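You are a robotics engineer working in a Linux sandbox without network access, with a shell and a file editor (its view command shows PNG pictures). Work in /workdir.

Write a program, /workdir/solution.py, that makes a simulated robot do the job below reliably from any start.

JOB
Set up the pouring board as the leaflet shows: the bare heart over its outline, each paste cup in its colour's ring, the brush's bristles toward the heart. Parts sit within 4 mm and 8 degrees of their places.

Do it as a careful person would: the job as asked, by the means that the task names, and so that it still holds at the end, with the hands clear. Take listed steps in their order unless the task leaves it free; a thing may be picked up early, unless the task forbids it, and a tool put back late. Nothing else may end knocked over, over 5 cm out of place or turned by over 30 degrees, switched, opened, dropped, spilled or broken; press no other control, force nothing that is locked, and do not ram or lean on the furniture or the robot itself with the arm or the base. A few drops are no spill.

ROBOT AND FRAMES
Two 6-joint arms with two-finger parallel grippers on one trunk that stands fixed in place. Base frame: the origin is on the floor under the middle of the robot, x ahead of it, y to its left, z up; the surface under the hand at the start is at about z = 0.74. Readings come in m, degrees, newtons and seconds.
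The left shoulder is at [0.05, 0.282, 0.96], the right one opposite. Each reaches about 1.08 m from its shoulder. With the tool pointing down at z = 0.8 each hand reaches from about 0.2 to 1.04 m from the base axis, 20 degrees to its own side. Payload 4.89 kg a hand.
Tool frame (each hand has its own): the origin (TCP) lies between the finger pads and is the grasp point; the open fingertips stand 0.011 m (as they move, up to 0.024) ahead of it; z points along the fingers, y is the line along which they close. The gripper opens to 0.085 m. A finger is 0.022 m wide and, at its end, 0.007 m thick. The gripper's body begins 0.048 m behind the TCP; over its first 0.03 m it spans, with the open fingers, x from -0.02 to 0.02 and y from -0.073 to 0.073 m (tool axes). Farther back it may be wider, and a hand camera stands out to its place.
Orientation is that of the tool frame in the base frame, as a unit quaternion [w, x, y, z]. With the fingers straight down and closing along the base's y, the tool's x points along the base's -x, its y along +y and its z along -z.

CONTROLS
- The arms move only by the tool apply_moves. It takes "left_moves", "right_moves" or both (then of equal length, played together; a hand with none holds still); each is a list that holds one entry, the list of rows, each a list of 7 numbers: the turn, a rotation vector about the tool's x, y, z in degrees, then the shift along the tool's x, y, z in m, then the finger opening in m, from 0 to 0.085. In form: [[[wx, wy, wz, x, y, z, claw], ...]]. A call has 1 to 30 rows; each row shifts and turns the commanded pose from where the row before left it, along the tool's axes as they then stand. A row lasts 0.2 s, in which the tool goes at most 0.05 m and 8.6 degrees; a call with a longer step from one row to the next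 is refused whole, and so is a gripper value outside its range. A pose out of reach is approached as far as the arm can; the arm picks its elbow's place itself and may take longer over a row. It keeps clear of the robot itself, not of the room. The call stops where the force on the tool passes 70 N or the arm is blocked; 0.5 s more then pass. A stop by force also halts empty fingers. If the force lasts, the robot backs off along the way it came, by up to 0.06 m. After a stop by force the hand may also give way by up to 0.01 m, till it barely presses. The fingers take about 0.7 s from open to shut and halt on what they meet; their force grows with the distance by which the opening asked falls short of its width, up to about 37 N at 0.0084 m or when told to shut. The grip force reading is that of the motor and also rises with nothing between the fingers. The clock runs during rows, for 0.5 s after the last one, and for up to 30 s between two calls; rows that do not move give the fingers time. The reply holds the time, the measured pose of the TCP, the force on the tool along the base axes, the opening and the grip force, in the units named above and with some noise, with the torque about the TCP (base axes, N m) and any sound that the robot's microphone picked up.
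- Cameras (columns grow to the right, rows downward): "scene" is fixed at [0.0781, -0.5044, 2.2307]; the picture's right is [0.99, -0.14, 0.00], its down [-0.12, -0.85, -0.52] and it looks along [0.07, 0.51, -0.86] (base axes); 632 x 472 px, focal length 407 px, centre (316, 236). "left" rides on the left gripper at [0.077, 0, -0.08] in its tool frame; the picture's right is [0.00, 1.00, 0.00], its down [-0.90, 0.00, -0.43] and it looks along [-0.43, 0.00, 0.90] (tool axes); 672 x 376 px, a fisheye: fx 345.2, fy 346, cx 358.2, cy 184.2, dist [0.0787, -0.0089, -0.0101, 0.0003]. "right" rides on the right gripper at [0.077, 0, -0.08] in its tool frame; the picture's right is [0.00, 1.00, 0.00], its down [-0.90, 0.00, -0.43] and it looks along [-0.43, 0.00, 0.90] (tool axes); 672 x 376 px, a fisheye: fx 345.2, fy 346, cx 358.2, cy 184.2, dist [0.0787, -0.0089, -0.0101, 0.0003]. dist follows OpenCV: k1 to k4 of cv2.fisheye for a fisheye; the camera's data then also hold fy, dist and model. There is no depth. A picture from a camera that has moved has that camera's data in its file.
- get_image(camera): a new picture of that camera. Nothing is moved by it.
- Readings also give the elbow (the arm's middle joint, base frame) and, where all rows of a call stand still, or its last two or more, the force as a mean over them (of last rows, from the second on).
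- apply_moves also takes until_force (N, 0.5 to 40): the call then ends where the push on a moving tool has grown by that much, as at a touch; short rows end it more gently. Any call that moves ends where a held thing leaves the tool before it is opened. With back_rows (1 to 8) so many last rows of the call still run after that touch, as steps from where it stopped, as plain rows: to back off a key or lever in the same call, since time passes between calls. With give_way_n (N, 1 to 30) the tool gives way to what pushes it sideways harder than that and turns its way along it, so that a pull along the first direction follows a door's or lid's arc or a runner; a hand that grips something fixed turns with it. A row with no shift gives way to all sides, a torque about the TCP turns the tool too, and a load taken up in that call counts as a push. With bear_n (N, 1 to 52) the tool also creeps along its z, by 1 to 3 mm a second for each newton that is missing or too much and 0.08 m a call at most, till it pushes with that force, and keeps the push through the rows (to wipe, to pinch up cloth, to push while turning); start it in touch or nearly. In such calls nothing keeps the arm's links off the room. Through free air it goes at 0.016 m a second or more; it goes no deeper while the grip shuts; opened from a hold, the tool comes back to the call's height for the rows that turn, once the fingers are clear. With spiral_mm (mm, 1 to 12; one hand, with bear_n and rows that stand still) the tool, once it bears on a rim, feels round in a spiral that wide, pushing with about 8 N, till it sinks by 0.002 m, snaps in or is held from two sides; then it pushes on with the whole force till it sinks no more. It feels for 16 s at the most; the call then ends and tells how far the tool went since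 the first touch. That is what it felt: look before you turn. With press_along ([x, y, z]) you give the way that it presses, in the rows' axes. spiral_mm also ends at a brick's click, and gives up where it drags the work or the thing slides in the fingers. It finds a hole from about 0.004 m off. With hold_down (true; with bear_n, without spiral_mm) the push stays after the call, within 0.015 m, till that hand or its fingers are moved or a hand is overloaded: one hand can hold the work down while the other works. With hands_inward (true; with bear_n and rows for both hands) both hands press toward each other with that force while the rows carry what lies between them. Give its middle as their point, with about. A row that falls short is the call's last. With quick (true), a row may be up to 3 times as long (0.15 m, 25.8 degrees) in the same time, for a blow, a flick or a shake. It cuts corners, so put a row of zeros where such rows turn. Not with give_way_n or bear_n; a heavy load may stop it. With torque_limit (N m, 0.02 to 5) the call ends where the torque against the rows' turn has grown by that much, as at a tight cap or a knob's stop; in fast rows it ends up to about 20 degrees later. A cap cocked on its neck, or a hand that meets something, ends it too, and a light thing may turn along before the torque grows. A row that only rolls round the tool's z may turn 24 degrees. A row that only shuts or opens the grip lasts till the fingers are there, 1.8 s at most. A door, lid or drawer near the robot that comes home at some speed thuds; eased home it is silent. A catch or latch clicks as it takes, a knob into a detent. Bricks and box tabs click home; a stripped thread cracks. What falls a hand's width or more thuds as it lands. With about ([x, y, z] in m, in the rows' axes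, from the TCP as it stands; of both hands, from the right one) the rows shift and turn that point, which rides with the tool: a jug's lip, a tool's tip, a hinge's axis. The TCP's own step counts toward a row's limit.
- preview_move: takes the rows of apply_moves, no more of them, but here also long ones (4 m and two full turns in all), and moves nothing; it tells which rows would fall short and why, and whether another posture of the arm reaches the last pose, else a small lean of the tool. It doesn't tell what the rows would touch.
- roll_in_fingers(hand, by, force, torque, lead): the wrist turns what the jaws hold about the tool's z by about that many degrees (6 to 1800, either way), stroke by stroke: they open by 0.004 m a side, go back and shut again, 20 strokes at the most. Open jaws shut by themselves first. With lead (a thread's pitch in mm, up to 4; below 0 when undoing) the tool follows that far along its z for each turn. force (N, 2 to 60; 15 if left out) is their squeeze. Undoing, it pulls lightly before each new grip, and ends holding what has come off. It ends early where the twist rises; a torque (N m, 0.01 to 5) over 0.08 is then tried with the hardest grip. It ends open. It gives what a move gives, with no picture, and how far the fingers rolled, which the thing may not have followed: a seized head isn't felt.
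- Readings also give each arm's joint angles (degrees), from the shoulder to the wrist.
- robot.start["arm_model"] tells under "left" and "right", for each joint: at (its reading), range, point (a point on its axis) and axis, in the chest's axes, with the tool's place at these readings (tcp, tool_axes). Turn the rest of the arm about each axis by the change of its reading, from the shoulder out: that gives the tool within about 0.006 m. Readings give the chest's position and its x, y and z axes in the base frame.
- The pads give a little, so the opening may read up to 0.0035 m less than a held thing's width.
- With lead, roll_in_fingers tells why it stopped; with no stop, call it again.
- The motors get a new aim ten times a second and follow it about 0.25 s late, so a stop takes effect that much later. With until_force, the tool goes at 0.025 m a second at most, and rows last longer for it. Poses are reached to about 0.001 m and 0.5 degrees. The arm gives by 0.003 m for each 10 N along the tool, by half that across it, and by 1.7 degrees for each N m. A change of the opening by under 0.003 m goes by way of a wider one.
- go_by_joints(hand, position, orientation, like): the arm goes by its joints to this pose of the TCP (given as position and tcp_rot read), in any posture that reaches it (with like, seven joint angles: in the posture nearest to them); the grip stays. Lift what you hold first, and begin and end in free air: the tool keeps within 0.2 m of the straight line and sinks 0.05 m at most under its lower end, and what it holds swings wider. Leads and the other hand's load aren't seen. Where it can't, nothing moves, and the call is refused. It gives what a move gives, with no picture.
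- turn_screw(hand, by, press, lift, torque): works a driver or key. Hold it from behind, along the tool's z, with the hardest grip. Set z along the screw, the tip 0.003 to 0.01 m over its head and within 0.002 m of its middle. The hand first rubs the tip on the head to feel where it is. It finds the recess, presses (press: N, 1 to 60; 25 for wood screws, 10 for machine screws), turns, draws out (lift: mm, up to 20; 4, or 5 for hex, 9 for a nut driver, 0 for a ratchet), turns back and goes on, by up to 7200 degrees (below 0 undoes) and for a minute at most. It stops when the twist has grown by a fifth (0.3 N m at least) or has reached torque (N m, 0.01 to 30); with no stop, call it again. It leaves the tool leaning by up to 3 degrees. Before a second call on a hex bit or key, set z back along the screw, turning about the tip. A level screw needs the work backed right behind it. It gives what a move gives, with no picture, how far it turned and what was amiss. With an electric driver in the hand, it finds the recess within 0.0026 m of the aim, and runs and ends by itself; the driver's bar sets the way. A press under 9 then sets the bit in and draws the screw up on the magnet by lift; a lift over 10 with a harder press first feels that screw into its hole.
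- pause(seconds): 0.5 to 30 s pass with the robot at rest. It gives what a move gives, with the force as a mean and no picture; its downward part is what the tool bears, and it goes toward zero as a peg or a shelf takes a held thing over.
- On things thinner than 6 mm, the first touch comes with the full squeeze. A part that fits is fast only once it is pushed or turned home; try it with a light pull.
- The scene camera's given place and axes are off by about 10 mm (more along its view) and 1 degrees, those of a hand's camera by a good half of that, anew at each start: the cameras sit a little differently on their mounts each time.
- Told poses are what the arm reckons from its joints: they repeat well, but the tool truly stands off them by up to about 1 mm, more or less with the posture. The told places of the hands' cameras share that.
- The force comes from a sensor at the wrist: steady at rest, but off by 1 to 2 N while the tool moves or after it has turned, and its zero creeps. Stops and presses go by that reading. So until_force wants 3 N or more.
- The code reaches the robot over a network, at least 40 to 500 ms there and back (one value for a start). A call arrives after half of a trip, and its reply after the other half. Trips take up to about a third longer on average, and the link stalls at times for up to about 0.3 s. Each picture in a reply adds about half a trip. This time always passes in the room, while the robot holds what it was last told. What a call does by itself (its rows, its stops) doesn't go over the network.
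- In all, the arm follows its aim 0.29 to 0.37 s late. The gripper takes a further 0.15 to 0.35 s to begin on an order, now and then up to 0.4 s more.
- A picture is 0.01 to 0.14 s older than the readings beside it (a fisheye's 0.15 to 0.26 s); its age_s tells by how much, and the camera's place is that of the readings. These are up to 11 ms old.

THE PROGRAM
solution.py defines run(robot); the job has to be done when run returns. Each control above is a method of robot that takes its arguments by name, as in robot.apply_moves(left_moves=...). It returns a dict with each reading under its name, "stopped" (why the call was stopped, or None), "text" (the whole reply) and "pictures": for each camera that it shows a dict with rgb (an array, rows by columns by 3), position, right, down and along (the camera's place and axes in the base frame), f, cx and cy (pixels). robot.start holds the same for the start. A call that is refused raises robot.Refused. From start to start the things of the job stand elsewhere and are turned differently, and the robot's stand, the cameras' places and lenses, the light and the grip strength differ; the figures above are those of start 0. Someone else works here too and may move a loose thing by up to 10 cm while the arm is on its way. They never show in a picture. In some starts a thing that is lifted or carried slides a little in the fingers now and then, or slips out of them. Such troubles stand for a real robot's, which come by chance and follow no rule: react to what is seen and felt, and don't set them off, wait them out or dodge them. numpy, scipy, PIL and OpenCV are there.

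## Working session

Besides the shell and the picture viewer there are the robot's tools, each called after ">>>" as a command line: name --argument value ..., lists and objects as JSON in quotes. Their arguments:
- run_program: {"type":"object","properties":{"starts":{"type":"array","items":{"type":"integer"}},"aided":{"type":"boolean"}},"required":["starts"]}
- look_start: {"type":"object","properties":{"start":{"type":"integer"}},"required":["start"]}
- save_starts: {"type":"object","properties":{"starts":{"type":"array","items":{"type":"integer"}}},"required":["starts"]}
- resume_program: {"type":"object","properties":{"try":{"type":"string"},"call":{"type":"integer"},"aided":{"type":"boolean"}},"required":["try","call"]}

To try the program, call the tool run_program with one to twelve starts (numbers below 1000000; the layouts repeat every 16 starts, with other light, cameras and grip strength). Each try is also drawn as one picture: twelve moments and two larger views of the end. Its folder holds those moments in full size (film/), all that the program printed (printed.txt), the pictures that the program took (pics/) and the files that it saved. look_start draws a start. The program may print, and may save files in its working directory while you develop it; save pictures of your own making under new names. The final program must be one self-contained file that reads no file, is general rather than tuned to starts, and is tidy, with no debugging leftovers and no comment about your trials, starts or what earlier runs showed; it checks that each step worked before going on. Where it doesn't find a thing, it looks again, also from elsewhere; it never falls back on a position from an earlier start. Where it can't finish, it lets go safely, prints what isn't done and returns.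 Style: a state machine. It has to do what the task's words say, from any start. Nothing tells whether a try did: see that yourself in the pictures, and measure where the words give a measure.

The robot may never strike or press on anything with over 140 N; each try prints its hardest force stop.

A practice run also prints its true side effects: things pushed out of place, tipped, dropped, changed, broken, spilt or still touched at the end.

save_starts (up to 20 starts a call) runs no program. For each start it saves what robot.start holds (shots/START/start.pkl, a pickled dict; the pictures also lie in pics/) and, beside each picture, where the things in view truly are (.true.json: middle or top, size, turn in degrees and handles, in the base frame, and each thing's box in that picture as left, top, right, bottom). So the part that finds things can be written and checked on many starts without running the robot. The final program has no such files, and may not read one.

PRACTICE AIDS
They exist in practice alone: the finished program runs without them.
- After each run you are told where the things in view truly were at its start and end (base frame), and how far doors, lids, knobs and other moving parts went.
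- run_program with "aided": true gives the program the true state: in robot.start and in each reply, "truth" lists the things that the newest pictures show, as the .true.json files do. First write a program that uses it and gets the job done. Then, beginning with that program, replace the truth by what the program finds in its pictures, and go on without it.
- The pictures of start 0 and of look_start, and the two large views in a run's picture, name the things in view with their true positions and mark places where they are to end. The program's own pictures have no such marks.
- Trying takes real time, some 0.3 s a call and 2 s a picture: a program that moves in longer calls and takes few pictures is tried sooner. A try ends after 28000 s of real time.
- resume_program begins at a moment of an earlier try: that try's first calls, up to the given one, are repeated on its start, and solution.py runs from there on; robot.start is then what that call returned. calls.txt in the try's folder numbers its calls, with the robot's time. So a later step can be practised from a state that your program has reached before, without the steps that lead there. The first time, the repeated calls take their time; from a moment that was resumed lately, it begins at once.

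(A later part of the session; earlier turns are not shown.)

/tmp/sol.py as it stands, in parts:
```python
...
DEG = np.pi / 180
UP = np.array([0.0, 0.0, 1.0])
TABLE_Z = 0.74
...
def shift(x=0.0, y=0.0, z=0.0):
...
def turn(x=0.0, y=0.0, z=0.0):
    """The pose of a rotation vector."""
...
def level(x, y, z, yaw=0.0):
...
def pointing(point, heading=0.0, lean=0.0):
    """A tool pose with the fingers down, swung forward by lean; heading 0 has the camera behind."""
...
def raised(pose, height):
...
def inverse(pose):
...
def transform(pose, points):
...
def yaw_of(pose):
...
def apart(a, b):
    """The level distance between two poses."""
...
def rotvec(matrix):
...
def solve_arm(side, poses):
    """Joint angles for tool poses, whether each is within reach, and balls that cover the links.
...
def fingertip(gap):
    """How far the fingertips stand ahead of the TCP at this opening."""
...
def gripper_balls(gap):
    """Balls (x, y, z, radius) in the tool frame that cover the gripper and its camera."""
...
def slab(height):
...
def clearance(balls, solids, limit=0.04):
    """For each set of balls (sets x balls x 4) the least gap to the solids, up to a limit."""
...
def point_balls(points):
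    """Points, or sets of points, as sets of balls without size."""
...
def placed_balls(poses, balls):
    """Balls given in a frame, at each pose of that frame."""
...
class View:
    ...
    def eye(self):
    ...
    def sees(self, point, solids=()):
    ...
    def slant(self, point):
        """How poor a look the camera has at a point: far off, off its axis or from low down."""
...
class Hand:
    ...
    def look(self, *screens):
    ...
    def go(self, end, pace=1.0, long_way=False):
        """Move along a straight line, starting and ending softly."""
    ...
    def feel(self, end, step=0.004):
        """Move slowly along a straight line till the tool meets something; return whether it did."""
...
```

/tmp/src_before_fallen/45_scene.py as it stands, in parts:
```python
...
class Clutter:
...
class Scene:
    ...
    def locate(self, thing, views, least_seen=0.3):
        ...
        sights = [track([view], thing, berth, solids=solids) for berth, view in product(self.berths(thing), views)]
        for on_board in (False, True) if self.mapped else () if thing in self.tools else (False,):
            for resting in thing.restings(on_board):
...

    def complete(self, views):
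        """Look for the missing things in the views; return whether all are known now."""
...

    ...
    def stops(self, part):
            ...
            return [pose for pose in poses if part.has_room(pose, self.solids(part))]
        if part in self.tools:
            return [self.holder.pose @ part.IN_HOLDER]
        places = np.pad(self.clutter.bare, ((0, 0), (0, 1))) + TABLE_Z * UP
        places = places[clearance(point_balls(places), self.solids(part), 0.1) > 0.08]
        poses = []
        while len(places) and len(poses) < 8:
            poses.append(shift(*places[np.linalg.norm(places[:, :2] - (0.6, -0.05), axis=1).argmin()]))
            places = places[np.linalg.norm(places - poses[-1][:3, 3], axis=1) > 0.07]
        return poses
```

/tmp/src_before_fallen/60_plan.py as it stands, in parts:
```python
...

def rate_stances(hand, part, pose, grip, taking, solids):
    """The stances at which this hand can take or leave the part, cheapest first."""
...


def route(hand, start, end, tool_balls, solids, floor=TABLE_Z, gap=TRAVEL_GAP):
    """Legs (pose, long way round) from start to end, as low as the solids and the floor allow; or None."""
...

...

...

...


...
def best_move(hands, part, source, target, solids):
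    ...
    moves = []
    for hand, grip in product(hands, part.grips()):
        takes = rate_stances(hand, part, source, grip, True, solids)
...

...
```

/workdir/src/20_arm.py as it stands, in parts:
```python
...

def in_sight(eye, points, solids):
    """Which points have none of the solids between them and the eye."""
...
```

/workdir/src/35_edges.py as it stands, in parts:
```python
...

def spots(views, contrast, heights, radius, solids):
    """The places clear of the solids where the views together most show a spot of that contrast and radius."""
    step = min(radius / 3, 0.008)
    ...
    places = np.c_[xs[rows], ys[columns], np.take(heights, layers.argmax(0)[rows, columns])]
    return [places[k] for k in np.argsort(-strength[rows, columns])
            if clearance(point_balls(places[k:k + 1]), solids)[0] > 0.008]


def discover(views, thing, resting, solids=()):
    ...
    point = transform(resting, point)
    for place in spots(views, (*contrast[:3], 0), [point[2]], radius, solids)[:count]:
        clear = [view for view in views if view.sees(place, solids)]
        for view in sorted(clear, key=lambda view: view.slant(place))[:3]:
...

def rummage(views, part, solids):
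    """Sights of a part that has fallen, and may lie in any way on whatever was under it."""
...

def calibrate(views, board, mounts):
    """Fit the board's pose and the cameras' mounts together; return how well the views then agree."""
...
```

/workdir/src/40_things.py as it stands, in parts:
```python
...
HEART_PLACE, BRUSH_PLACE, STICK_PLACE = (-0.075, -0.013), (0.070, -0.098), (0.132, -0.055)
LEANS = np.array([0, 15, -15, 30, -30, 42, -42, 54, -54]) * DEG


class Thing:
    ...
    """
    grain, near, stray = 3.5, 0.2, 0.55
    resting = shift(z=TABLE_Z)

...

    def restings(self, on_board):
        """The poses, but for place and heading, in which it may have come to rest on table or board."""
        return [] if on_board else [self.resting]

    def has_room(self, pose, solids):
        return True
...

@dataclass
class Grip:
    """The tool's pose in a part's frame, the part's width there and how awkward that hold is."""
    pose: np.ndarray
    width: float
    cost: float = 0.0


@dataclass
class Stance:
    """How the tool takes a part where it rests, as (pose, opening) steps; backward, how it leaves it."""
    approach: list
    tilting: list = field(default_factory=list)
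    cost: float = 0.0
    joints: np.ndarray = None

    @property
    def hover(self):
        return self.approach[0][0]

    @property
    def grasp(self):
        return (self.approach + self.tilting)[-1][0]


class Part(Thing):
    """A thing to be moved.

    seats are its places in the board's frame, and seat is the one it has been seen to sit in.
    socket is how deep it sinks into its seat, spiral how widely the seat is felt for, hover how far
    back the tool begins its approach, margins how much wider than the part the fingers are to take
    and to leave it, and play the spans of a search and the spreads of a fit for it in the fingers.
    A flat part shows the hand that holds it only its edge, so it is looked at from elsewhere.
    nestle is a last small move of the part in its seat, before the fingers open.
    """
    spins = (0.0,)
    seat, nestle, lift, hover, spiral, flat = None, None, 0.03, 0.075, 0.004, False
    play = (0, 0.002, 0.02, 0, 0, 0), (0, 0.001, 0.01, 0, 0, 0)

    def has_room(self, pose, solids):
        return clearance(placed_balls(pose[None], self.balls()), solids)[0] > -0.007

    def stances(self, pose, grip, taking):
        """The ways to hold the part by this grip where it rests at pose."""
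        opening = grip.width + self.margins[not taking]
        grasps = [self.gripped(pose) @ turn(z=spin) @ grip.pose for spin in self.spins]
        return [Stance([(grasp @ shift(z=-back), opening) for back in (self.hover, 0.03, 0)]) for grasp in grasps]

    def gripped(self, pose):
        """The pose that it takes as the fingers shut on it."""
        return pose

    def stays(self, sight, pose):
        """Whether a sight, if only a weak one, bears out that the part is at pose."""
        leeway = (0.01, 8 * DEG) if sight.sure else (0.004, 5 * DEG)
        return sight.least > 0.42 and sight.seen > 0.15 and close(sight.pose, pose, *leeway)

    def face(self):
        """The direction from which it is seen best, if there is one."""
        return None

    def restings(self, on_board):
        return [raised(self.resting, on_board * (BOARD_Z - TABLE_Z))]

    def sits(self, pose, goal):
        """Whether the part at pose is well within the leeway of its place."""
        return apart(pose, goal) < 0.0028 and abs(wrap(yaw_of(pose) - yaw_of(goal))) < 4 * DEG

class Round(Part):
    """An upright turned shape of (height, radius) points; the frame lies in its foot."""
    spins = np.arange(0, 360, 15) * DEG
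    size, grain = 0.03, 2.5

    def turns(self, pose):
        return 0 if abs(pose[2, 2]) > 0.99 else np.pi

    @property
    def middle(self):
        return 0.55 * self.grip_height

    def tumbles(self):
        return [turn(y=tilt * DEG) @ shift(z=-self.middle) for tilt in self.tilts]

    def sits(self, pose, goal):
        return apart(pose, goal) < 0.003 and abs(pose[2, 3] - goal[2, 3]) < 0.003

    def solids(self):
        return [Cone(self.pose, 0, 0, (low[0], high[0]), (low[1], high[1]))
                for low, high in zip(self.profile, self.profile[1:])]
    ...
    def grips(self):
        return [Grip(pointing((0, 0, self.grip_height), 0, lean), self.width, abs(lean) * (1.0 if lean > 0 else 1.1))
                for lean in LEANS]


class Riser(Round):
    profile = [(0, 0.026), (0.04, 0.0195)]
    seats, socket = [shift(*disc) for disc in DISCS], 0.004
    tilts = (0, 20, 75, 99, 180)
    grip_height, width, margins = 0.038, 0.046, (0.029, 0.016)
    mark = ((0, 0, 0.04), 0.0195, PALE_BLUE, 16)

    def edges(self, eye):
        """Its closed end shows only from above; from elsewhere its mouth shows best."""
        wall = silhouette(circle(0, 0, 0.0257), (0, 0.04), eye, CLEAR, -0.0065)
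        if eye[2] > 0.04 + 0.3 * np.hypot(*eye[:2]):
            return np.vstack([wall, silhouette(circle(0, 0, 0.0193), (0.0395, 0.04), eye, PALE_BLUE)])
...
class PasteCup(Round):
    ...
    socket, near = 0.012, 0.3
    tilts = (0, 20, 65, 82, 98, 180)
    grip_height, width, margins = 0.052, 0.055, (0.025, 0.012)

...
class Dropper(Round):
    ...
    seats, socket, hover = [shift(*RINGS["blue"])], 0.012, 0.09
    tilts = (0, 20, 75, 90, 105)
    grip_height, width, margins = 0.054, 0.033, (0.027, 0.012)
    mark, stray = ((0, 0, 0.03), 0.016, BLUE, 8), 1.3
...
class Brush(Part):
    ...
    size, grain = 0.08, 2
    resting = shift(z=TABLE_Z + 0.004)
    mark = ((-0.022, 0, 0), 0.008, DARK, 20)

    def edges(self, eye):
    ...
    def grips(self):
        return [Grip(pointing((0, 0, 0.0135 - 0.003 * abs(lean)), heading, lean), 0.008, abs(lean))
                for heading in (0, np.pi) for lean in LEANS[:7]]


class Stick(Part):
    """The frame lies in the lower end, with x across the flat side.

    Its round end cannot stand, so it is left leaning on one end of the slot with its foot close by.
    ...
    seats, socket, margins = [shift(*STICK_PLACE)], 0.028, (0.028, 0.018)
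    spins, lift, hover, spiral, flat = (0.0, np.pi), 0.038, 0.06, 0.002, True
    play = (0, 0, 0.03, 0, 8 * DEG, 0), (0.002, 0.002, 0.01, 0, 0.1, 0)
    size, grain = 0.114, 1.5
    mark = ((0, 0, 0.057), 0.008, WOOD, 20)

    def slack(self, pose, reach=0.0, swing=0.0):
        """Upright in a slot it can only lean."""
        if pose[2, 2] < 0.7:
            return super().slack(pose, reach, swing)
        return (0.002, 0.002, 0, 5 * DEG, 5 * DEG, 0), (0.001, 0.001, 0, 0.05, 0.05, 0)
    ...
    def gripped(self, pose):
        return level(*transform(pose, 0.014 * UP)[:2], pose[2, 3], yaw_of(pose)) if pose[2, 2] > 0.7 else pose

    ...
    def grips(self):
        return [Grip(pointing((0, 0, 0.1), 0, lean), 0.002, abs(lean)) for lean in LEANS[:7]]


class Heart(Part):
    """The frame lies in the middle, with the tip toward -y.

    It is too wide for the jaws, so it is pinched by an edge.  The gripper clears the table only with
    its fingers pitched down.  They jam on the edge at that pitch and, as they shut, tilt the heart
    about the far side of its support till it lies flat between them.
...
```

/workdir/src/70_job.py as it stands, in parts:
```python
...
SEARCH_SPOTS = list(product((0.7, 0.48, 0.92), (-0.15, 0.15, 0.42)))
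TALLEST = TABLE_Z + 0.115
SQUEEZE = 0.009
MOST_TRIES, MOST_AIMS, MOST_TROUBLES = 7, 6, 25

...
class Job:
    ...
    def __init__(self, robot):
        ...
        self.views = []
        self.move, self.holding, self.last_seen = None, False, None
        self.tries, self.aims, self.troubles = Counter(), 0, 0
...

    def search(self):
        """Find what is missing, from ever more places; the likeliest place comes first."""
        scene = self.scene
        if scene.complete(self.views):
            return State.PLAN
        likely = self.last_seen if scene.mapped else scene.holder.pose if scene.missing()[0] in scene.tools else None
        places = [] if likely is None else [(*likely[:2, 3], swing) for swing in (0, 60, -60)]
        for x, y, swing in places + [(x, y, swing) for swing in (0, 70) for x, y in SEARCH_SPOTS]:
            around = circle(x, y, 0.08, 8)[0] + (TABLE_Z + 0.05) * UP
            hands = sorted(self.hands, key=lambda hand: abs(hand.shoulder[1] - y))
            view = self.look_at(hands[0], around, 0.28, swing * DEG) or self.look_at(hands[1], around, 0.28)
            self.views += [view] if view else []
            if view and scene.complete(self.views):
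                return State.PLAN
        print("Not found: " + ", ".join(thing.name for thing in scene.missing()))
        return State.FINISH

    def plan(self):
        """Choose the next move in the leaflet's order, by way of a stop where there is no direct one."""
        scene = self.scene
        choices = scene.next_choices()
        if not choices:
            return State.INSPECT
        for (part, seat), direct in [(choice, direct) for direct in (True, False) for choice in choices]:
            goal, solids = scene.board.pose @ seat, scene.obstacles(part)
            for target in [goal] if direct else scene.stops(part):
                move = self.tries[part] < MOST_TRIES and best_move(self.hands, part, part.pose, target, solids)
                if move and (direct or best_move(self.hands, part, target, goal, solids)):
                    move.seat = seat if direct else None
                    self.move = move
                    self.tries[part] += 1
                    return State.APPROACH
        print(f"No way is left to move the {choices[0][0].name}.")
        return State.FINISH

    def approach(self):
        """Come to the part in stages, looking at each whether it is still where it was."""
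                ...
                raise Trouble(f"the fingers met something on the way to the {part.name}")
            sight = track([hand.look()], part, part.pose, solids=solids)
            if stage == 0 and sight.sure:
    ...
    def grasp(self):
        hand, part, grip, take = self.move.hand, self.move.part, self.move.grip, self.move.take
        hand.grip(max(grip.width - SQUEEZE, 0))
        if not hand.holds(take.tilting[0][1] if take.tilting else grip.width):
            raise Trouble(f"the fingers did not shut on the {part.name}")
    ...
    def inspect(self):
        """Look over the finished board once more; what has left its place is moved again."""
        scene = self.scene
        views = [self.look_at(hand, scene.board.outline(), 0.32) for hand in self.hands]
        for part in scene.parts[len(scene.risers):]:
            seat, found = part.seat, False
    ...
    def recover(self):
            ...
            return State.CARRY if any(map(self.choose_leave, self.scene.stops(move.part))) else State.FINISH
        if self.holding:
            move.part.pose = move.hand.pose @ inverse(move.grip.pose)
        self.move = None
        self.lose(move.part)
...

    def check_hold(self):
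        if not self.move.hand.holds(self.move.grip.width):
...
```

```bash
cd /workdir; python - <<'E'
import sys;sys.path.insert(0,'dev')
from ed import edit
edit('35_edges.py',
(("def rummage(","def calibrate("),'''def rummage(views, part, place, solids):
    """The best sight of a fallen part near a place; it may lie in any way on whatever was under it."""
    span, guesses, sights = 1.3 * part.mark[1], [], []
    for tumble in part.tumbles:
        pose = shift(*place) @ tumble @ inverse(part.middle)
        guesses.append(sweep(views, part, pose, shift(*place), (span, span, 0.012, 0, 0, part.turns(pose))))
    for _, pose in sorted(guesses, key=lambda guess: -guess[0])[:2]:
        frame = level(*(pose @ part.middle)[:3, 3], yaw_of(pose))
        pose = sweep(views, part, pose, frame, (0.004, 0.004, 0.004, *part.wobble), 2)[1]
        sights.append(fit(views, part, pose, frame, (0.005, 0.005, 0.005, *part.wobble), solids))
    return max(sights, key=lambda sight: sight.support)


'''))
edit('40_things.py',
("""        return [] if on_board else [self.resting]

    def has_room""","""        return [] if on_board else [self.resting]

    def has_room"""),
(("@dataclass\nclass Grip:","@dataclass\nclass Stance:"),'''@dataclass
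class Grip:
    """The tool's pose in a part's frame, the part's width there and how awkward that hold is.

    At a grazing grip the fingertips are down on what the part lies on.
    """
    pose: np.ndarray
    width: float
    cost: float = 0.0
    grazing: bool = False


def grazing_grip(frame, lean, width):
    """The grip from above on a thin part that lies on the plane z = 0 of a frame, along its x."""
    corner = FINGER_HALF * abs(np.sin(lean))
    pose = pointing((0, 0, corner), 0, lean) @ shift(z=-fingertip(width))
    return Grip(frame @ pose, width, 2 * abs(lean), True)


'''),
(("class Part(Thing):","    def gripped(self, pose):"),'''class Part(Thing):
    """A thing to be moved.

    seats are its places in the board's frame, and seat is the one it has been seen to sit in.
    socket is how deep it sinks into its seat, spiral how widely the seat is felt for, hover how far
    back the tool begins its approach, margins how much wider than the part the fingers are to take
    and to leave it, and play the spans of a search and the spreads of a fit for it in the fingers.
    A flat part shows the hand that holds it only its edge, so it is looked at from elsewhere.
    nestle is a last small move of the part in its seat, before the fingers open.

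    If it can be picked up after a fall, lying is its pose on its side but for place and heading.
    tumbles are the ways in which it may then be turned about its middle, give or take the wobble.
    """
    symmetries, tumbles, lying = [np.eye(4)], [], None
    seat, nestle, lift, hover, spiral, flat = None, None, 0.03, 0.075, 0.004, False
    play = (0, 0.002, 0.02, 0, 0, 0), (0, 0.001, 0.01, 0, 0, 0)

    def __init__(self, name):
        super().__init__(name)
        self.tried = []

    def lies(self, pose):
        """Whether it has fallen over or down."""
        return pose[2, 2] < 0.7

    def has_room(self, pose, solids):
        return clearance(placed_balls(pose[None], self.balls()), solids)[0] > -0.007

    def could_rest(self, pose, solids):
        """Whether it would touch some of the solids at that pose, without being sunk into them."""
        balls = placed_balls(pose[None], self.balls())
        return clearance(balls, solids)[0] < 0.003 and clearance(balls.mean(1, keepdims=True), solids)[0] > -0.008

    def stances(self, pose, grip, taking):
        """The ways to hold the part by this grip where it rests at pose."""
        opening, pose = grip.width + self.margins[not taking], self.gripped(pose)
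        grasps = [raised(pose @ symmetry @ grip.pose, GRAZE * (grip.grazing and self.lies(pose)))
                  for symmetry in self.symmetries]
        return [Stance([(grasp @ shift(z=-back), opening) for back in (self.hover, 0.03, 0)]) for grasp in grasps]

'''),
("""    def restings(self, on_board):
        return [raised(self.resting, on_board * (BOARD_Z - TABLE_Z))]

    def sits""","""    def restings(self, on_board):
        return []

    def sits"""),
(("class Round(Part):","    def sits(self, pose, goal):\n        return apart(pose, goal) < 0.003 and"),'''class Round(Part):
    """A turned shape of (height, radius) points; the frame lies in its foot."""
    symmetries = [turn(z=spin * DEG) for spin in range(0, 360, 15)]
    size, grain, wobble = 0.03, 2.5, (12 * DEG, 12 * DEG, 12 * DEG)

    def __init__(self, name):
        super().__init__(name)
        (_, foot), (height, top) = self.profile[:2]
        tilt = np.arctan2(height, top - foot)
        self.lying = shift(z=TABLE_Z + foot * np.sin(tilt)) @ turn(y=tilt)
        self.middle = shift(z=0.55 * self.grip_height)
        self.tumbles = [turn(y=angle) for angle in (0, 20 * DEG, tilt - 20 * DEG, tilt, tilt + 20 * DEG, np.pi)]

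    def restings(self, on_board):
        return [shift(z=BOARD_Z if on_board else TABLE_Z)]

    def turns(self, pose):
        return 0 if abs(pose[2, 2]) > 0.99 else np.pi

'''),
("""                for lean in LEANS]


class Riser""","""                for lean in LEANS]

    def fallen_grips(self):
        \"\"\"Grips with the fingertips just past the axis, from all sides, to turn it over by stages.\"\"\"
        grips = []
        for height, lean, side in product((0.6, 0.95), (36, 48, 60, 90, 120, 132, 144), (1, -1)):
            height *= self.grip_height
            radius = np.interp(height + np.array([-0.012, 0.012]), *zip(*self.profile)).max()
            pose = pointing((0, 0, height), 0, side * lean * DEG) @ shift(z=0.42 * radius - fingertip(2 * radius))
            grips.append(Grip(pose, 2 * radius, 20 * abs(height - self.middle[2, 3])))
        return grips


class Riser"""),
("    tilts = (0, 20, 75, 99, 180)\n",""),("    tilts = (0, 20, 65, 82, 98, 180)\n",""),("    tilts = (0, 20, 75, 90, 105)\n",""),
("""    resting = shift(z=TABLE_Z + 0.004)
    mark = ((-0.022, 0, 0), 0.008, DARK, 20)
""","""    mark = ((-0.022, 0, 0), 0.008, DARK, 0)
    lying, middle = shift(z=TABLE_Z + 0.004), shift(*mark[0])
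    tumbles, wobble = [turn(y=tilt * DEG) for tilt in (0, 6, -6)], (0, 5 * DEG, 2 * DEG)

    def lies(self, pose):
        return pose[2, 3] < BOARD_Z + 0.009
"""),
("""                for heading in (0, np.pi) for lean in LEANS[:7]]
""","""                for heading in (0, np.pi) for lean in LEANS[:7]]

    def fallen_grips(self):
        return [grazing_grip(level(along, 0, -0.004, heading), lean, 0.008)
                for along in (0, 0.015, -0.02) for heading in (0, np.pi) for lean in LEANS[:3]]
"""),
("    spins, lift, hover, spiral, flat = (0.0, np.pi), 0.038, 0.06, 0.002, True\n","""    lift, hover, spiral, flat = 0.038, 0.06, 0.002, True
    symmetries = [end @ turn(z=spin) for end in (np.eye(4), shift(z=0.114) @ turn(y=np.pi)) for spin in (0, np.pi)]
"""),
("""    mark = ((0, 0, 0.057), 0.008, WOOD, 20)
""","""    mark = ((0, 0, 0.057), 0.008, WOOD, 0)
    lying, middle = level(-0.057, 0, TABLE_Z + 0.001, np.pi / 2) @ turn(x=np.pi / 2), shift(z=0.008)
    tumbles, wobble = [turn(x=tilt * DEG) for tilt in (90, 83, 97)], (5 * DEG, 0, 2 * DEG)
"""),
("""        if pose[2, 2] < 0.7:
            return super().slack""","""        if self.lies(pose):
            return super().slack"""),
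("        return level(*transform(pose, 0.014 * UP)[:2], pose[2, 3], yaw_of(pose)) if pose[2, 2] > 0.7 else pose",
"        return pose if self.lies(pose) else level(*transform(pose, 0.014 * UP)[:2], pose[2, 3], yaw_of(pose))"),
("""        return [Grip(pointing((0, 0, 0.1), 0, lean), 0.002, abs(lean)) for lean in LEANS[:7]]
""","""        return [Grip(pointing((0, 0, 0.1), 0, lean), 0.002, abs(lean)) for lean in LEANS[:7]]

    def fallen_grips(self):
        \"\"\"Lying flat it can be taken only by its edges.\"\"\"
        under = shift(0, -0.001, 0.1) @ turn(x=-np.pi / 2)
        return [grazing_grip(under @ turn(z=side * np.pi / 2), side * lean * DEG, 0.01)
                for side in (1, -1) for lean in (0, 20, 40)]
"""),
("LEANS = np.array([0, 15, -15, 30, -30, 42, -42, 54, -54]) * DEG\n","LEANS = np.array([0, 15, -15, 30, -30, 42, -42, 54, -54]) * DEG\nFINGER_HALF, GRAZE = 0.011, 0.003\n"),
)
edit('45_scene.py',
("        for on_board in (False, True) if self.mapped else () if thing in self.tools else (False,):","        for on_board in (False, True) if self.mapped else (False,):"),
("    def complete(self, views):",'''    def leads(self, part, views):
        """The places where the views show something like the part after a fall, the likeliest first."""
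        _, radius, contrast, _ = part.mark
        heights = (part.lying @ part.middle)[2, 3] + np.array([0, 0.014, 0.028])
        solids, sights = self.solids(part), []
        for place in spots(views, (*contrast[:3], 2.5), heights, radius, solids):
            clear = sorted((view for view in views if view.sees(place, solids)), key=lambda view: view.slant(place))
            if len(clear) > 1 and len(sights) < 12 and self.clutter.distance(place[None] * (1, 1, 0))[0] > 0.01:
                sights.append(rummage(clear[:3], part, place, solids))
        return [(sight.pose @ part.middle)[:3, 3] for sight in sorted(sights, key=lambda sight: -sight.support)
                if sight.support > 0.4 and part.could_rest(sight.pose, [slab(TABLE_Z), *solids])]

    def confirm(self, part, views, place):
        """Give a fallen part its pose, if the views show it well at that place."""
        solids = self.solids(part)
        sight = rummage(views, part, place, solids)
        if sight.unanimous and sight.support > 0.68 and part.could_rest(sight.pose, [slab(TABLE_Z), *solids]):
            part.pose = sight.pose

    def complete(self, views):'''),
(("        if part in self.tools:\n            return [self.holder",None),'''        places = np.pad(self.clutter.bare, ((0, 0), (0, 1)))
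        places = places[clearance(point_balls(places + TABLE_Z * UP), self.solids(part), 0.1) > 0.08]
        chosen = []
        while len(places) and len(chosen) < 8:
            chosen.append(places[np.linalg.norm(places[:, :2] - (0.6, -0.05), axis=1).argmin()])
            places = places[np.linalg.norm(places - chosen[-1], axis=1) > 0.07]
        upright = ([self.holder.pose @ part.IN_HOLDER] if part in self.tools
                   else [shift(*place) @ part.resting for place in chosen])
        return upright + [level(*place, yaw * DEG) @ part.lying for place in chosen[:4] for yaw in range(0, 360, 45)]
'''))
edit('60_plan.py',
(("def rate_stances(","def route("),'''def staleness(part, stance):
    """How like a stance is to those that have been tried on the part before."""
    return sum(np.exp(-(np.linalg.norm(rotvec(inverse(pose) @ stance.grasp)) / (25 * DEG)) ** 2)
               for pose in part.tried if apart(pose, stance.grasp) < 0.03)


def rate_stances(hand, part, pose, grip, taking, solids):
    """The stances at which this hand can take or leave the part, cheapest first."""
    stances, rated = part.stances(pose, grip, taking), []
    if not stances:
        return []
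    lifted = np.array([raised(stance.grasp, part.lift) for stance in stances])
    joints, reached, balls = bulk(hand, lifted, laden_balls(part, grip))
    # A part may touch its neighbours where it is taken, and graze them on its way up.
    aloft = clearance(balls, solids) + 0.007 * taking
    for k in np.flatnonzero(reached & (aloft > NEAR_GAP)):
        stance = stances[k]
        poses, gaps = zip(*spread(stance.approach), *stance.tilting)
        path, reached, arm = solve_arm(hand.side, np.array(poses))
        if not reached.all():
            continue
        tool = np.array([placed_balls(pose[None], gripper_balls(gap))[0] for pose, gap in zip(poses, gaps)])
        gap = min(clearance(np.concatenate([arm, tool], 1), solids).min(), aloft[k])
        if gap > NEAR_GAP:
            stance.cost += strain(path).max() + 3 * max(0, 1 - gap / 0.014) ** 2 + 0.5 * staleness(part, stance)
            stance.joints = joints[k]
            rated.append(stance)
    return sorted(rated, key=lambda stance: stance.cost)


'''),
("    for hand, grip in product(hands, part.grips()):","    for hand, grip in product(hands, part.fallen_grips() if part.lies(source) else part.grips()):"))
edit('70_job.py',
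(("    def search(self):","    def approach(self):"),'''    def search(self):
        """Find what is missing, from ever more places; the likeliest place comes first."""
        scene = self.scene
        found = State.INSPECT if self.dropped else State.PLAN
        if scene.complete(self.views):
            return found
        likely = self.last_seen if scene.mapped else scene.holder.pose if scene.missing()[0] in scene.tools else None
        near = [] if likely is None else [(likely[:2, 3], swing) for swing in SWINGS]
        for places in (near, [(spot, swing) for swing in (0, 70 * DEG) for spot in SEARCH_SPOTS]):
            for spot, swing in places:
                views = self.look_over((*spot, TABLE_Z + 0.05), 0.28, [swing])
                self.views += views
                if views and scene.complete(self.views):
                    return found
            if scene.mapped and all(self.find_fallen(thing) for thing in scene.missing()):
                return found
        print("Not found: " + ", ".join(thing.name for thing in scene.missing()))
        return State.FINISH

    def plan(self):
        """Choose the next move in the leaflet's order, by way of stops where there is no direct one."""
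        choices = self.scene.next_choices()
        if not choices:
            return State.INSPECT
        for stops, (part, seat) in product(range(3), choices):
            move = self.tries[part] < MOST_TRIES and self.first_move(part, part.pose, seat, stops)
            if move:
                self.move = move
                self.tries[part] += 1
                part.tried += [move.take.grasp, move.leave.grasp]
                return State.APPROACH
        print(f"No way is left to move the {choices[0][0].name}.")
        return State.FINISH

'''),
("            sight = track([hand.look()], part, part.pose, solids=solids)","            sight = track([hand.look()], part, part.pose, 0.004 if stage else 0.012, solids=solids)"),
("""        hand.grip(max(grip.width - SQUEEZE, 0))
""","""        if grip.grazing and hand.feel(raised(hand.pose, -GRAZE - 0.003), 0.001):
            hand.go(raised(hand.pose, fingertip(grip.width) - fingertip(hand.gap)), 0.1)
        hand.grip(max(grip.width - SQUEEZE, 0))
"""),
("""        \"\"\"Look over the finished board once more; what has left its place is moved again.\"\"\"
        scene = self.scene
""","""        \"\"\"Look over the board after a fall and at the end; what has left its place is moved again.\"\"\"
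        scene, self.dropped = self.scene, False
        covered = [] if scene.heart.seat is None else scene.risers
"""),
("        for part in scene.parts[len(scene.risers):]:","        for part in [part for part in scene.parts if part.seat is not None and part not in covered]:"),
("""        if self.holding:
            move.part.pose = move.hand.pose @ inverse(move.grip.pose)
""","""        if self.holding:
            move.part.pose, self.dropped = move.hand.pose @ inverse(move.grip.pose), True
"""),
("self.move, self.holding, self.last_seen = None, False, None","self.move, self.last_seen = None, None\n        self.holding, self.dropped = False, False"),
("    def check_hold(self):",'''    def look_over(self, place, distance, swings):
        """Views of a place on the table, one for each swing, from the nearer hand if it can."""
        around = circle(0, 0, 0.3 * distance, 8)[0] + place
        near, far = sorted(self.hands, key=lambda hand: abs(hand.shoulder[1] - place[1]))
        views = [self.look_at(near, around, distance, swing) or self.look_at(far, around, distance, swing)
                 for swing in swings]
        return list(filter(None, views))

    def find_fallen(self, thing):
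        """Look closely at what might be the thing after a fall; return whether it is found."""
        for place in self.scene.leads(thing, self.views)[:3] if thing.tumbles else []:
            views = self.look_over(place, 0.25, SWINGS)
            if len(views) > 1:
                self.scene.confirm(thing, views, place)
            if thing.pose is not None:
                return True
        return False

    def first_move(self, part, source, seat, stops):
        """The first of the moves that bring a part from source to its seat with so many stops, or None.

        A fallen part may first have to be laid down anew, and a round one is stood up before it is seated.
        """
        scene = self.scene
        if stops:
            targets = [stop for stop in scene.stops(part) if part.lies(stop) == (stops > 1) <= part.lies(source)]
        else:
            targets = [] if isinstance(part, Round) and part.lies(source) else [scene.board.pose @ seat]
        for target in targets:
            move = best_move(self.hands, part, source, target, scene.obstacles(part))
            if move and (not stops or any(self.first_move(part, target, seat, fewer) for fewer in range(stops))):
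                move.seat = None if stops else seat
                return move
        return None

    def check_hold(self):'''),
("MOST_TRIES, MOST_AIMS, MOST_TROUBLES = 7, 6, 25","MOST_TRIES, MOST_AIMS, MOST_TROUBLES = 9, 6, 25"),
("TALLEST = ","SWINGS = np.array([0, 60, -60]) * DEG\nTALLEST = "))
edit('40_things.py',("    grain, near, stray = 3.5, 0.2, 0.55\n","    grain, near, stray, tumbles = 3.5, 0.2, 0.55, ()\n"),
("    symmetries, tumbles, lying = [np.eye(4)], [], None\n","    symmetries = [np.eye(4)]\n"))
E
cd dev; cat > f1.py <<'E'
from f0 import *
def cases():
    D=drops('018*');O=shots('017_start83')
    D.append(dict(run='017_start83',name='riser cup 2',O=O[28:30],centre=np.array([0.707,0.106,0.76]),tilt=180))
    return D
_cl={}
def setup(d):
    V=[mk(o) for o in d['O']];sc=scene_of(d['O'][0]);p=[p for p in sc.parts if p.name==d['name']][0];p.pose=None
    if d['run'] not in _cl:
        O=shots(d['run']);_cl[d['run']]=Clutter(views(d['run'],range(16)),scene_of(O[16]).solids())
    sc.clutter=_cl[d['run']]
    return V,sc,p
def mid(p,P): return transform(P,(0,0,{Riser:0.02,PasteCup:0.0285,Dropper:0.049,Stick:0.057}.get(type(p),0)))
def desc(p,P,d): return f"e{np.linalg.norm(mid(p,P)-d['centre'])*1000:.0f} t{np.degrees(np.arccos(np.clip(P[2,2],-1,1))):.0f}"
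if __name__=='__main__':
  G=sys.modules['sol'].__dict__;R=G['rummage']
  for k,d in enumerate(cases()):
    if not eval(sys.argv[1]): continue
    V,sc,p=setup(d);t=time.process_time();sol=sc.solids(p);S=[]
    sc.locate(p,V);o='-' if p.pose is None else desc(p,p.pose,d);p.pose=None
    def spy(*a): S.append(R(*a));return S[-1]
    G['rummage']=spy;L=sc.leads(p,V) if 'ord' not in sys.argv else [];S.sort(key=lambda s:-s.support)
    print(k,d['run'][-3:],d['name'],d['tilt'],f'{time.process_time()-t:.0f}s',len(S),'ordinary',o,*[f"[{s.support:.2f} {s.least:.2f} {desc(p,s.pose,d)}{'' if p.could_rest(s.pose,[slab(TABLE_Z),*sol]) else ' X'}]" for s in S[:4]],flush=True)
E
export OMP_NUM_THREADS=1 OPENBLAS_NUM_THREADS=1; (timeout 570 python f1.py "d['tilt']>5 and k<14" > /tmp/a.txt 2>&1 &  timeout 570 python f1.py "d['tilt']>5 and k>=14" > /tmp/b.txt 2>&1; wait); cat /tmp/a.txt /tmp/b.txt
```

```text
0 102 riser cup 2 74 131s 12 ordinary - [0.90 0.87 e117 t10 X] [0.85 0.76 e210 t5 X] [0.83 0.79 e187 t15] [0.81 0.73 e1 t75]
1 102 riser cup 1 20 107s 12 ordinary - [0.93 0.91 e2 t20] [0.90 0.86 e246 t4 X] [0.82 0.74 e189 t11 X] [0.81 0.81 e257 t122 X]
4 102 silver paste cup 82 147s 10 ordinary - [0.60 0.57 e368 t22 X] [0.58 0.57 e177 t82 X] [0.57 0.55 e459 t25 X] [0.54 0.54 e423 t55]
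14 103 stir stick 93 33s 12 ordinary - [0.74 0.70 e293 t97] [0.54 0.45 e306 t97] [0.50 0.48 e103 t99 X] [0.48 0.46 e201 t100 X]
20 104 dropper 90 55s 12 ordinary - [0.94 0.93 e3 t91] [0.74 0.71 e367 t100 X] [0.68 0.64 e411 t119] [0.61 0.61 e201 t132]
21 104 stir stick 90 74s 12 ordinary - [0.97 0.93 e1 t93] [0.97 0.93 e1 t87] [0.65 0.63 e15 t90] [0.58 0.56 e44 t91]
25 105 riser cup 4 19 122s 12 ordinary e8 t0 [0.88 0.83 e182 t4 X] [0.86 0.83 e1 t16] [0.80 0.71 e153 t7 X] [0.73 0.62 e189 t11 X]
27 105 dropper 90 70s 12 ordinary - [0.92 0.90 e2 t89] [0.80 0.75 e497 t167] [0.68 0.64 e412 t164] [0.65 0.65 e430 t91 X]
28 105 stir stick 90 90s 12 ordinary - [0.99 0.98 e2 t90] [0.99 0.98 e2 t90] [0.74 0.60 e7 t99 X] [0.66 0.66 e36 t91]
```

```bash
cd /workdir/dev; sleep 1; cat > f5.py <<'E'
from f1 import *
G=sys.modules['sol'].__dict__;R=G['rummage'];ims=[];lab=[]
d=cases()[int(sys.argv[1])];V,sc,p=setup(d);S=[];sol=sc.solids(p)
def spy(*a): S.append(R(*a));return S[-1]
G['rummage']=spy;sc.leads(p,V);S.sort(key=lambda s:-s.support)
for s in S[:6]:
    for v in V: ims.append(crop(v,mid(p,s.pose),50,2.2,[(p,s.pose)]));lab.append(f"{s.support:.2f} {s.seen:.2f} z{mid(p,s.pose)[2]:.3f}{'' if p.could_rest(s.pose,[slab(TABLE_Z),*sol]) else ' X'}")
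sheet(ims,6,1,labels=lab)
E
python f5.py 0
```

```text
(no output)
```

View /workdir/v/a.png

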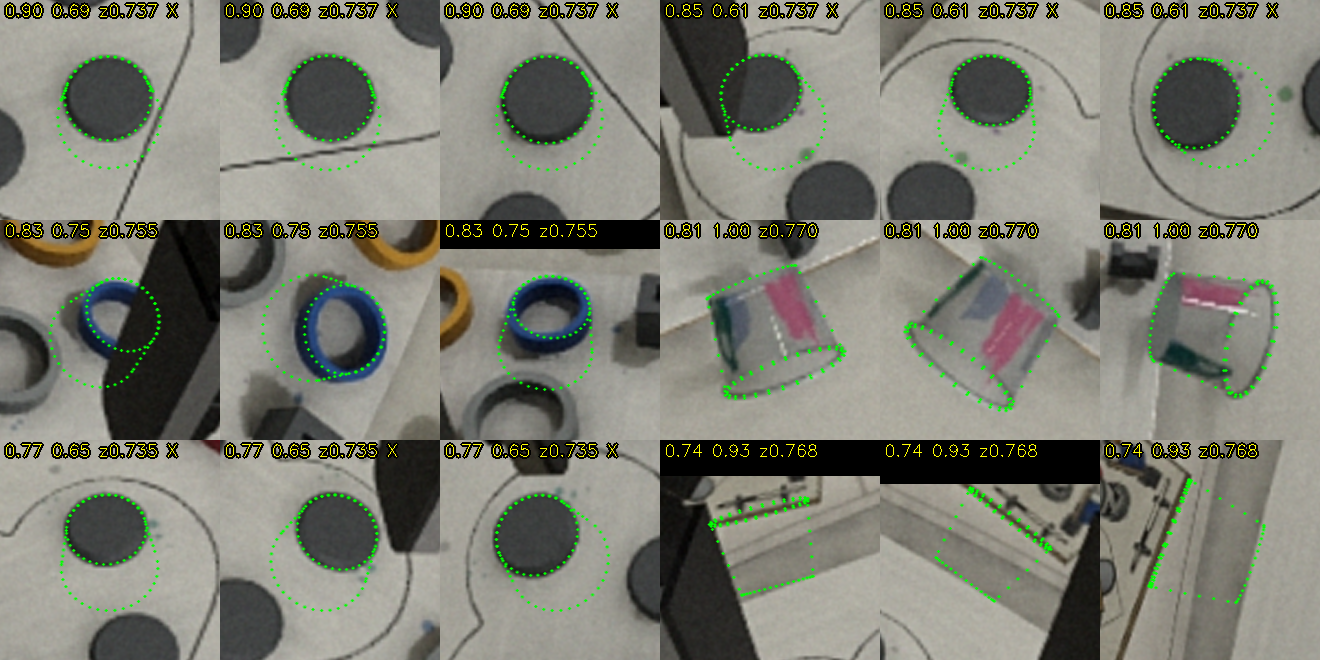

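```bash
cd /workdir; python - <<'E'
import sys;sys.path.insert(0,'dev')
from ed import edit
edit('35_edges.py',
("def spots(views, contrast, heights, radius, solids):\n    \"\"\"The places clear of the solids where","def spots(views, contrast, heights, radius):\n    \"\"\"The places where"),
("""    return [places[k] for k in np.argsort(-strength[rows, columns])
            if clearance(point_balls(places[k:k + 1]), solids)[0] > 0.008]
""","""    return places[np.argsort(-strength[rows, columns])]
"""),
("    for place in spots(views, (*contrast[:3], 0), [point[2]], radius, solids)[:count]:\n","""    places = [place for place in spots(views, (*contrast[:3], 0), [point[2]], radius) if room(place, solids) > 0.008]
    for place in places[:count]:
"""),
("(span, span, 0.012, 0, 0, part.turns(pose))))","(span, span, 0.012, 0, 0, part.turns(pose)), 4))"))
edit('20_arm.py',("def in_sight(",'''def room(point, solids):
    return clearance(point_balls(point[None]), solids)[0]


def in_sight('''))
edit('40_things.py',
("""        balls = placed_balls(pose[None], self.balls())
        return clearance(balls, solids)[0] < 0.003 and clearance(balls.mean(1, keepdims=True), solids)[0] > -0.008
""","""        balls = placed_balls(pose[None], self.balls())
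        return clearance(balls, solids)[0] < 0.003 and room(balls[0, :, :3].mean(0), solids) > self.girth - 0.005
"""),
("    def lies(self, pose):\n        \"\"\"Whether it has",'''    @property
    def girth(self):
        """How high its middle is when it lies."""
        return (self.lying @ self.middle)[2, 3] - TABLE_Z

    def lies(self, pose):\n        """Whether it has'''),
("for angle in (0, 20 * DEG, tilt - 20 * DEG, tilt, tilt + 20 * DEG, np.pi)]","for angle in (0, 20 * DEG, tilt - 20 * DEG, tilt, tilt + 20 * DEG)]\n        self.tumbles += [turn(y=np.pi)] * (len(self.profile) == 2)"))
edit('45_scene.py',
(("        heights = (part.lying @ part.middle)","        return [(sight.pose @ part.middle)"),'''        solids, sights = self.solids(part), []
        for place in spots(views, (*contrast[:3], 2.5), TABLE_Z + part.girth + np.array([0, 0.014, 0.028]), radius):
            clear = sorted((view for view in views if view.sees(place, solids)), key=lambda view: view.slant(place))
            free = room(place, solids) > 0.6 * part.girth and room(place * (1, 1, 0), [self.clutter]) > 0.01
            if free and len(clear) > 1 and len(sights) < 8:
                sights.append(rummage(clear[:3], part, place, solids))
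'''))
E
cd dev; export OMP_NUM_THREADS=1 OPENBLAS_NUM_THREADS=1; (timeout 570 python f1.py "d['tilt']>5 and k<14 and k not in (1,4)" > /tmp/a.txt 2>&1 &  timeout 570 python f1.py "d['tilt']>5 and (k>=14 or k==1)" > /tmp/b.txt 2>&1; wait); cat /tmp/a.txt /tmp/b.txt
```

```text
0 102 riser cup 2 74 38s 7 ordinary - [0.80 0.80 e450 t102] [0.79 0.76 e203 t35 X] [0.76 0.76 e391 t102 X] [0.66 0.62 e268 t126]
5 102 red paste cup 82 29s 6 ordinary - [0.73 0.73 e371 t72] [0.43 0.41 e287 t77 X] [0.38 0.35 e436 t60 X] [0.30 0.30 e306 t90]
6 102 stir stick 90 24s 8 ordinary - [0.99 0.99 e2 t91] [0.68 0.67 e298 t98] [0.58 0.55 e73 t97] [0.57 0.56 e168 t79]
7 103 riser cup 1 19 38s 6 ordinary e9 t0 [0.90 0.88 e0 t20] [0.52 0.49 e262 t135] [0.43 0.42 e258 t88 X] [0.43 0.39 e247 t126]
12 103 red paste cup 82 32s 5 ordinary - [0.65 0.44 e385 t71 X] [0.29 0.24 e293 t78] [0.11 0.06 e445 t65 X] [0.11 0.00 e297 t85 X]
13 103 brush 18 37s 8 ordinary - [0.77 0.74 e1 t2] [0.44 0.35 e41 t3] [0.34 0.32 e90 t4] [0.34 0.28 e161 t7]
1 102 riser cup 1 20 40s 8 ordinary - [0.93 0.91 e2 t20 X] [0.81 0.80 e258 t122 X] [0.73 0.69 e339 t123 X] [0.66 0.61 e230 t87 X]
14 103 stir stick 93 31s 8 ordinary - [0.90 0.90 e3 t95] [0.66 0.64 e150 t99] [0.59 0.55 e117 t93] [0.53 0.46 e151 t91]
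20 104 dropper 90 24s 8 ordinary - [0.94 0.93 e3 t91] [0.76 0.73 e366 t100 X] [0.66 0.64 e405 t130 X] [0.61 0.56 e383 t118]
21 104 stir stick 90 20s 8 ordinary - [0.97 0.93 e1 t93] [0.73 0.65 e191 t93] [0.71 0.64 e190 t86] [0.61 0.58 e168 t80]
25 105 riser cup 4 19 43s 8 ordinary e8 t0 [0.87 0.83 e1 t16] [0.72 0.57 e187 t10 X] [0.69 0.55 e300 t98 X] [0.51 0.51 e345 t129 X]
27 105 dropper 90 29s 8 ordinary - [0.92 0.91 e2 t89] [0.68 0.68 e430 t94 X] [0.62 0.61 e421 t129 X] [0.61 0.52 e497 t121]
28 105 stir stick 90 20s 8 ordinary - [0.99 0.98 e2 t90] [0.80 0.79 e370 t98] [0.57 0.49 e340 t86 X] [0.49 0.49 e340 t77]
29 t83 riser cup 2 180 23s 3 ordinary - [0.80 0.75 e1 t178] [0.80 0.73 e3 t178] [0.36 0.36 e186 t115 X]
```

```bash
cd /workdir/dev; cat > f2.py <<'E'
from f1 import *
for k,d in enumerate(cases()):
    if d['tilt']<5 or k==4: continue
    V,sc,p=setup(d);sol=sc.solids(p);_,radius,contrast,_=p.mark
    P=spots(V,(*contrast[:3],2.5),TABLE_Z+p.girth+np.array([0,0.014,0.028]),radius)
    P=[q for q in P if sum(v.sees(q,sol) for v in V)>1]
    e=np.array([np.linalg.norm(q-d['centre'])*1000 for q in P])
    print(k,d['name'],d['tilt'],len(P),round(p.girth*1000),*[f"| #{j} {((P[j]-d['centre'])*1000).round()} room {room(P[j],sol)*1000:.0f} cl {room(P[j]*(1,1,0),[sc.clutter])*1000:.0f}" for j in np.argsort(e)[:2]])
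E
python f2.py; python f5.py 0
```

```text
0 riser cup 2 74 27 22 | #8 [ 7.  7. -8.] room 10 cl 40 | #9 [ 33. -26.  -8.] room 2 cl 40
1 riser cup 1 20 29 22 | #3 [-2. -5.  8.] room 24 cl 40 | #17 [ -2.  67. -20.] room -4 cl 40
5 red paste cup 82 16 23 | #6 [108. -45. -14.] room -3 cl 40 | #15 [ -84. -101.    0.] room 40 cl 40
6 stir stick 90 128 1 | #15 [-1. 19.  0.] room 40 cl 40 | #36 [ -1. -45.   0.] room 37 cl 40
7 riser cup 1 19 15 22 | #0 [ 2. -9.  9.] room 32 cl 40 | #4 [ -5. 108.  -5.] room 8 cl 40
12 red paste cup 82 18 23 | #0 [22. 41.  0.] room -3 cl 40 | #13 [-66. 129.   0.] room 8 cl 40
13 brush 18 122 4 | #1 [-13.   9.   0.] room 4 cl 40 | #67 [35. -7.  0.] room 4 cl 40
14 stir stick 93 120 1 | #5 [-5.  7. -3.] room 1 cl 40 | #7 [-21.  20.  -3.] room 1 cl 40
20 dropper 90 22 16 | #3 [-28.  16.  14.] room 37 cl 40 | #18 [  90. -101.    0.] room 40 cl 40
21 stir stick 90 126 1 | #29 [ 1. -4.  0.] room 40 cl 40 | #24 [-2.  4.  0.] room 40 cl 40
25 riser cup 4 19 31 22 | #8 [1. 0. 9.] room 23 cl 40 | #5 [-51.   7.   9.] room -4 cl 40
27 dropper 90 30 16 | #0 [-8. 13. 14.] room 40 cl 40 | #9 [ -3. -67.   0.] room 40 cl 0
28 stir stick 90 93 1 | #18 [-1.  4.  0.] room 40 cl 40 | #19 [ 2. -6.  0.] room 40 cl 40
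29 riser cup 2 180 11 22 | #8 [22. -7.  2.] room 40 cl 40 | #4 [-24.  -0.   2.] room 40 cl 40
```

```bash
cd /workdir; python - <<'E'
import sys;sys.path.insert(0,'dev')
from ed import edit
edit('35_edges.py',
(("def rummage(","    for _, pose in sorted(guesses"),'''def rummage(views, part, place, solids):
    """The best sight of a fallen part near a place; it may lie in any way on the table, the board or a ring."""
    span, guesses, sights = 0.008 + part.girth, [], []
    for tumble in part.tumbles:
        pose = shift(*place) @ tumble @ inverse(part.middle)
        pose = raised(pose, TABLE_Z + 0.016 - transform(pose, part.balls()[:, :3])[:, 2].min())
        guesses.append(sweep(views, part, pose, shift(*place), (span, span, 0.013, 0, 0, part.turns(pose)), 4))
'''))
edit('45_scene.py',
(("        _, radius, contrast, _ = part.mark","        return [(sight.pose @ part.middle)"),'''        heights = TABLE_Z + part.girth + np.array([0, 0.014, 0.028, 0.042])
        solids, places, sights = self.solids(part), [], []
        for place in spots(views, (*part.mark[2][:3], 2.5), heights, min(part.mark[1], 0.012)):
            free = room(place, solids) > 0.4 * part.girth and room(place * (1, 1, 0), [self.clutter]) > 0.01
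            if free and len(places) < 12 and all(np.linalg.norm(place - other) > part.girth for other in places):
                clear = [view for view in views if view.sees(place, solids)]
                if len(clear) > 1:
                    places.append(place)
                    sights.append(rummage(sorted(clear, key=lambda view: view.slant(place))[:3], part, place, solids))
'''))
edit('40_things.py',("> self.girth - 0.005","> self.girth / 2 - 0.003"))
E
cd dev; export OMP_NUM_THREADS=1 OPENBLAS_NUM_THREADS=1; (timeout 570 python f1.py "d['tilt']>5 and k<14 and k not in (4,)" > /tmp/a.txt 2>&1 &  timeout 570 python f1.py "d['tilt']>5 and (k>=14)" > /tmp/b.txt 2>&1; wait); cat /tmp/a.txt /tmp/b.txt
```

```text
0 102 riser cup 2 74 117s 12 ordinary - [0.92 0.85 e175 t6 X] [0.83 0.81 e187 t14 X] [0.77 0.76 e218 t126 X] [0.69 0.67 e116 t8 X]
1 102 riser cup 1 20 120s 12 ordinary - [0.96 0.95 e187 t2 X] [0.94 0.91 e167 t3 X] [0.93 0.91 e2 t20] [0.92 0.86 e188 t13 X]
5 102 red paste cup 82 144s 12 ordinary - [0.83 0.80 e0 t83] [0.82 0.78 e0 t83] [0.53 0.53 e392 t44 X] [0.44 0.32 e195 t81]
6 102 stir stick 90 28s 12 ordinary - [0.99 0.99 e2 t92] [0.80 0.79 e287 t89 X] [0.65 0.62 e302 t100] [0.61 0.61 e276 t94]
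14 103 stir stick 93 46s 12 ordinary - [1.00 0.99 e2 t86] [0.81 0.79 e2 t95] [0.66 0.63 e150 t98 X] [0.60 0.60 e129 t85]
20 104 dropper 90 59s 12 ordinary - [0.94 0.93 e3 t91] [0.81 0.74 e34 t97] [0.74 0.70 e366 t100 X] [0.66 0.65 e406 t132 X]
21 104 stir stick 90 21s 12 ordinary - [0.97 0.93 e1 t93] [0.91 0.89 e115 t90] [0.71 0.68 e190 t83] [0.62 0.54 e263 t96]
25 105 riser cup 4 19 178s 12 ordinary e8 t0 [0.95 0.93 e62 t3 X] [0.87 0.84 e1 t16] [0.85 0.80 e56 t1 X] [0.79 0.76 e193 t10 X]
27 105 dropper 90 51s 12 ordinary - [0.93 0.91 e2 t89] [0.72 0.69 e338 t121 X] [0.68 0.67 e430 t100 X] [0.68 0.68 e430 t94 X]
28 105 stir stick 90 25s 12 ordinary - [0.99 0.97 e2 t91] [0.60 0.51 e303 t82 X] [0.57 0.22 e414 t87] [0.56 0.56 e363 t98 X]
29 t83 riser cup 2 180 174s 12 ordinary - [0.92 0.92 e237 t2 X] [0.81 0.75 e2 t178] [0.81 0.76 e1 t178] [0.74 0.58 e235 t17 X]
```

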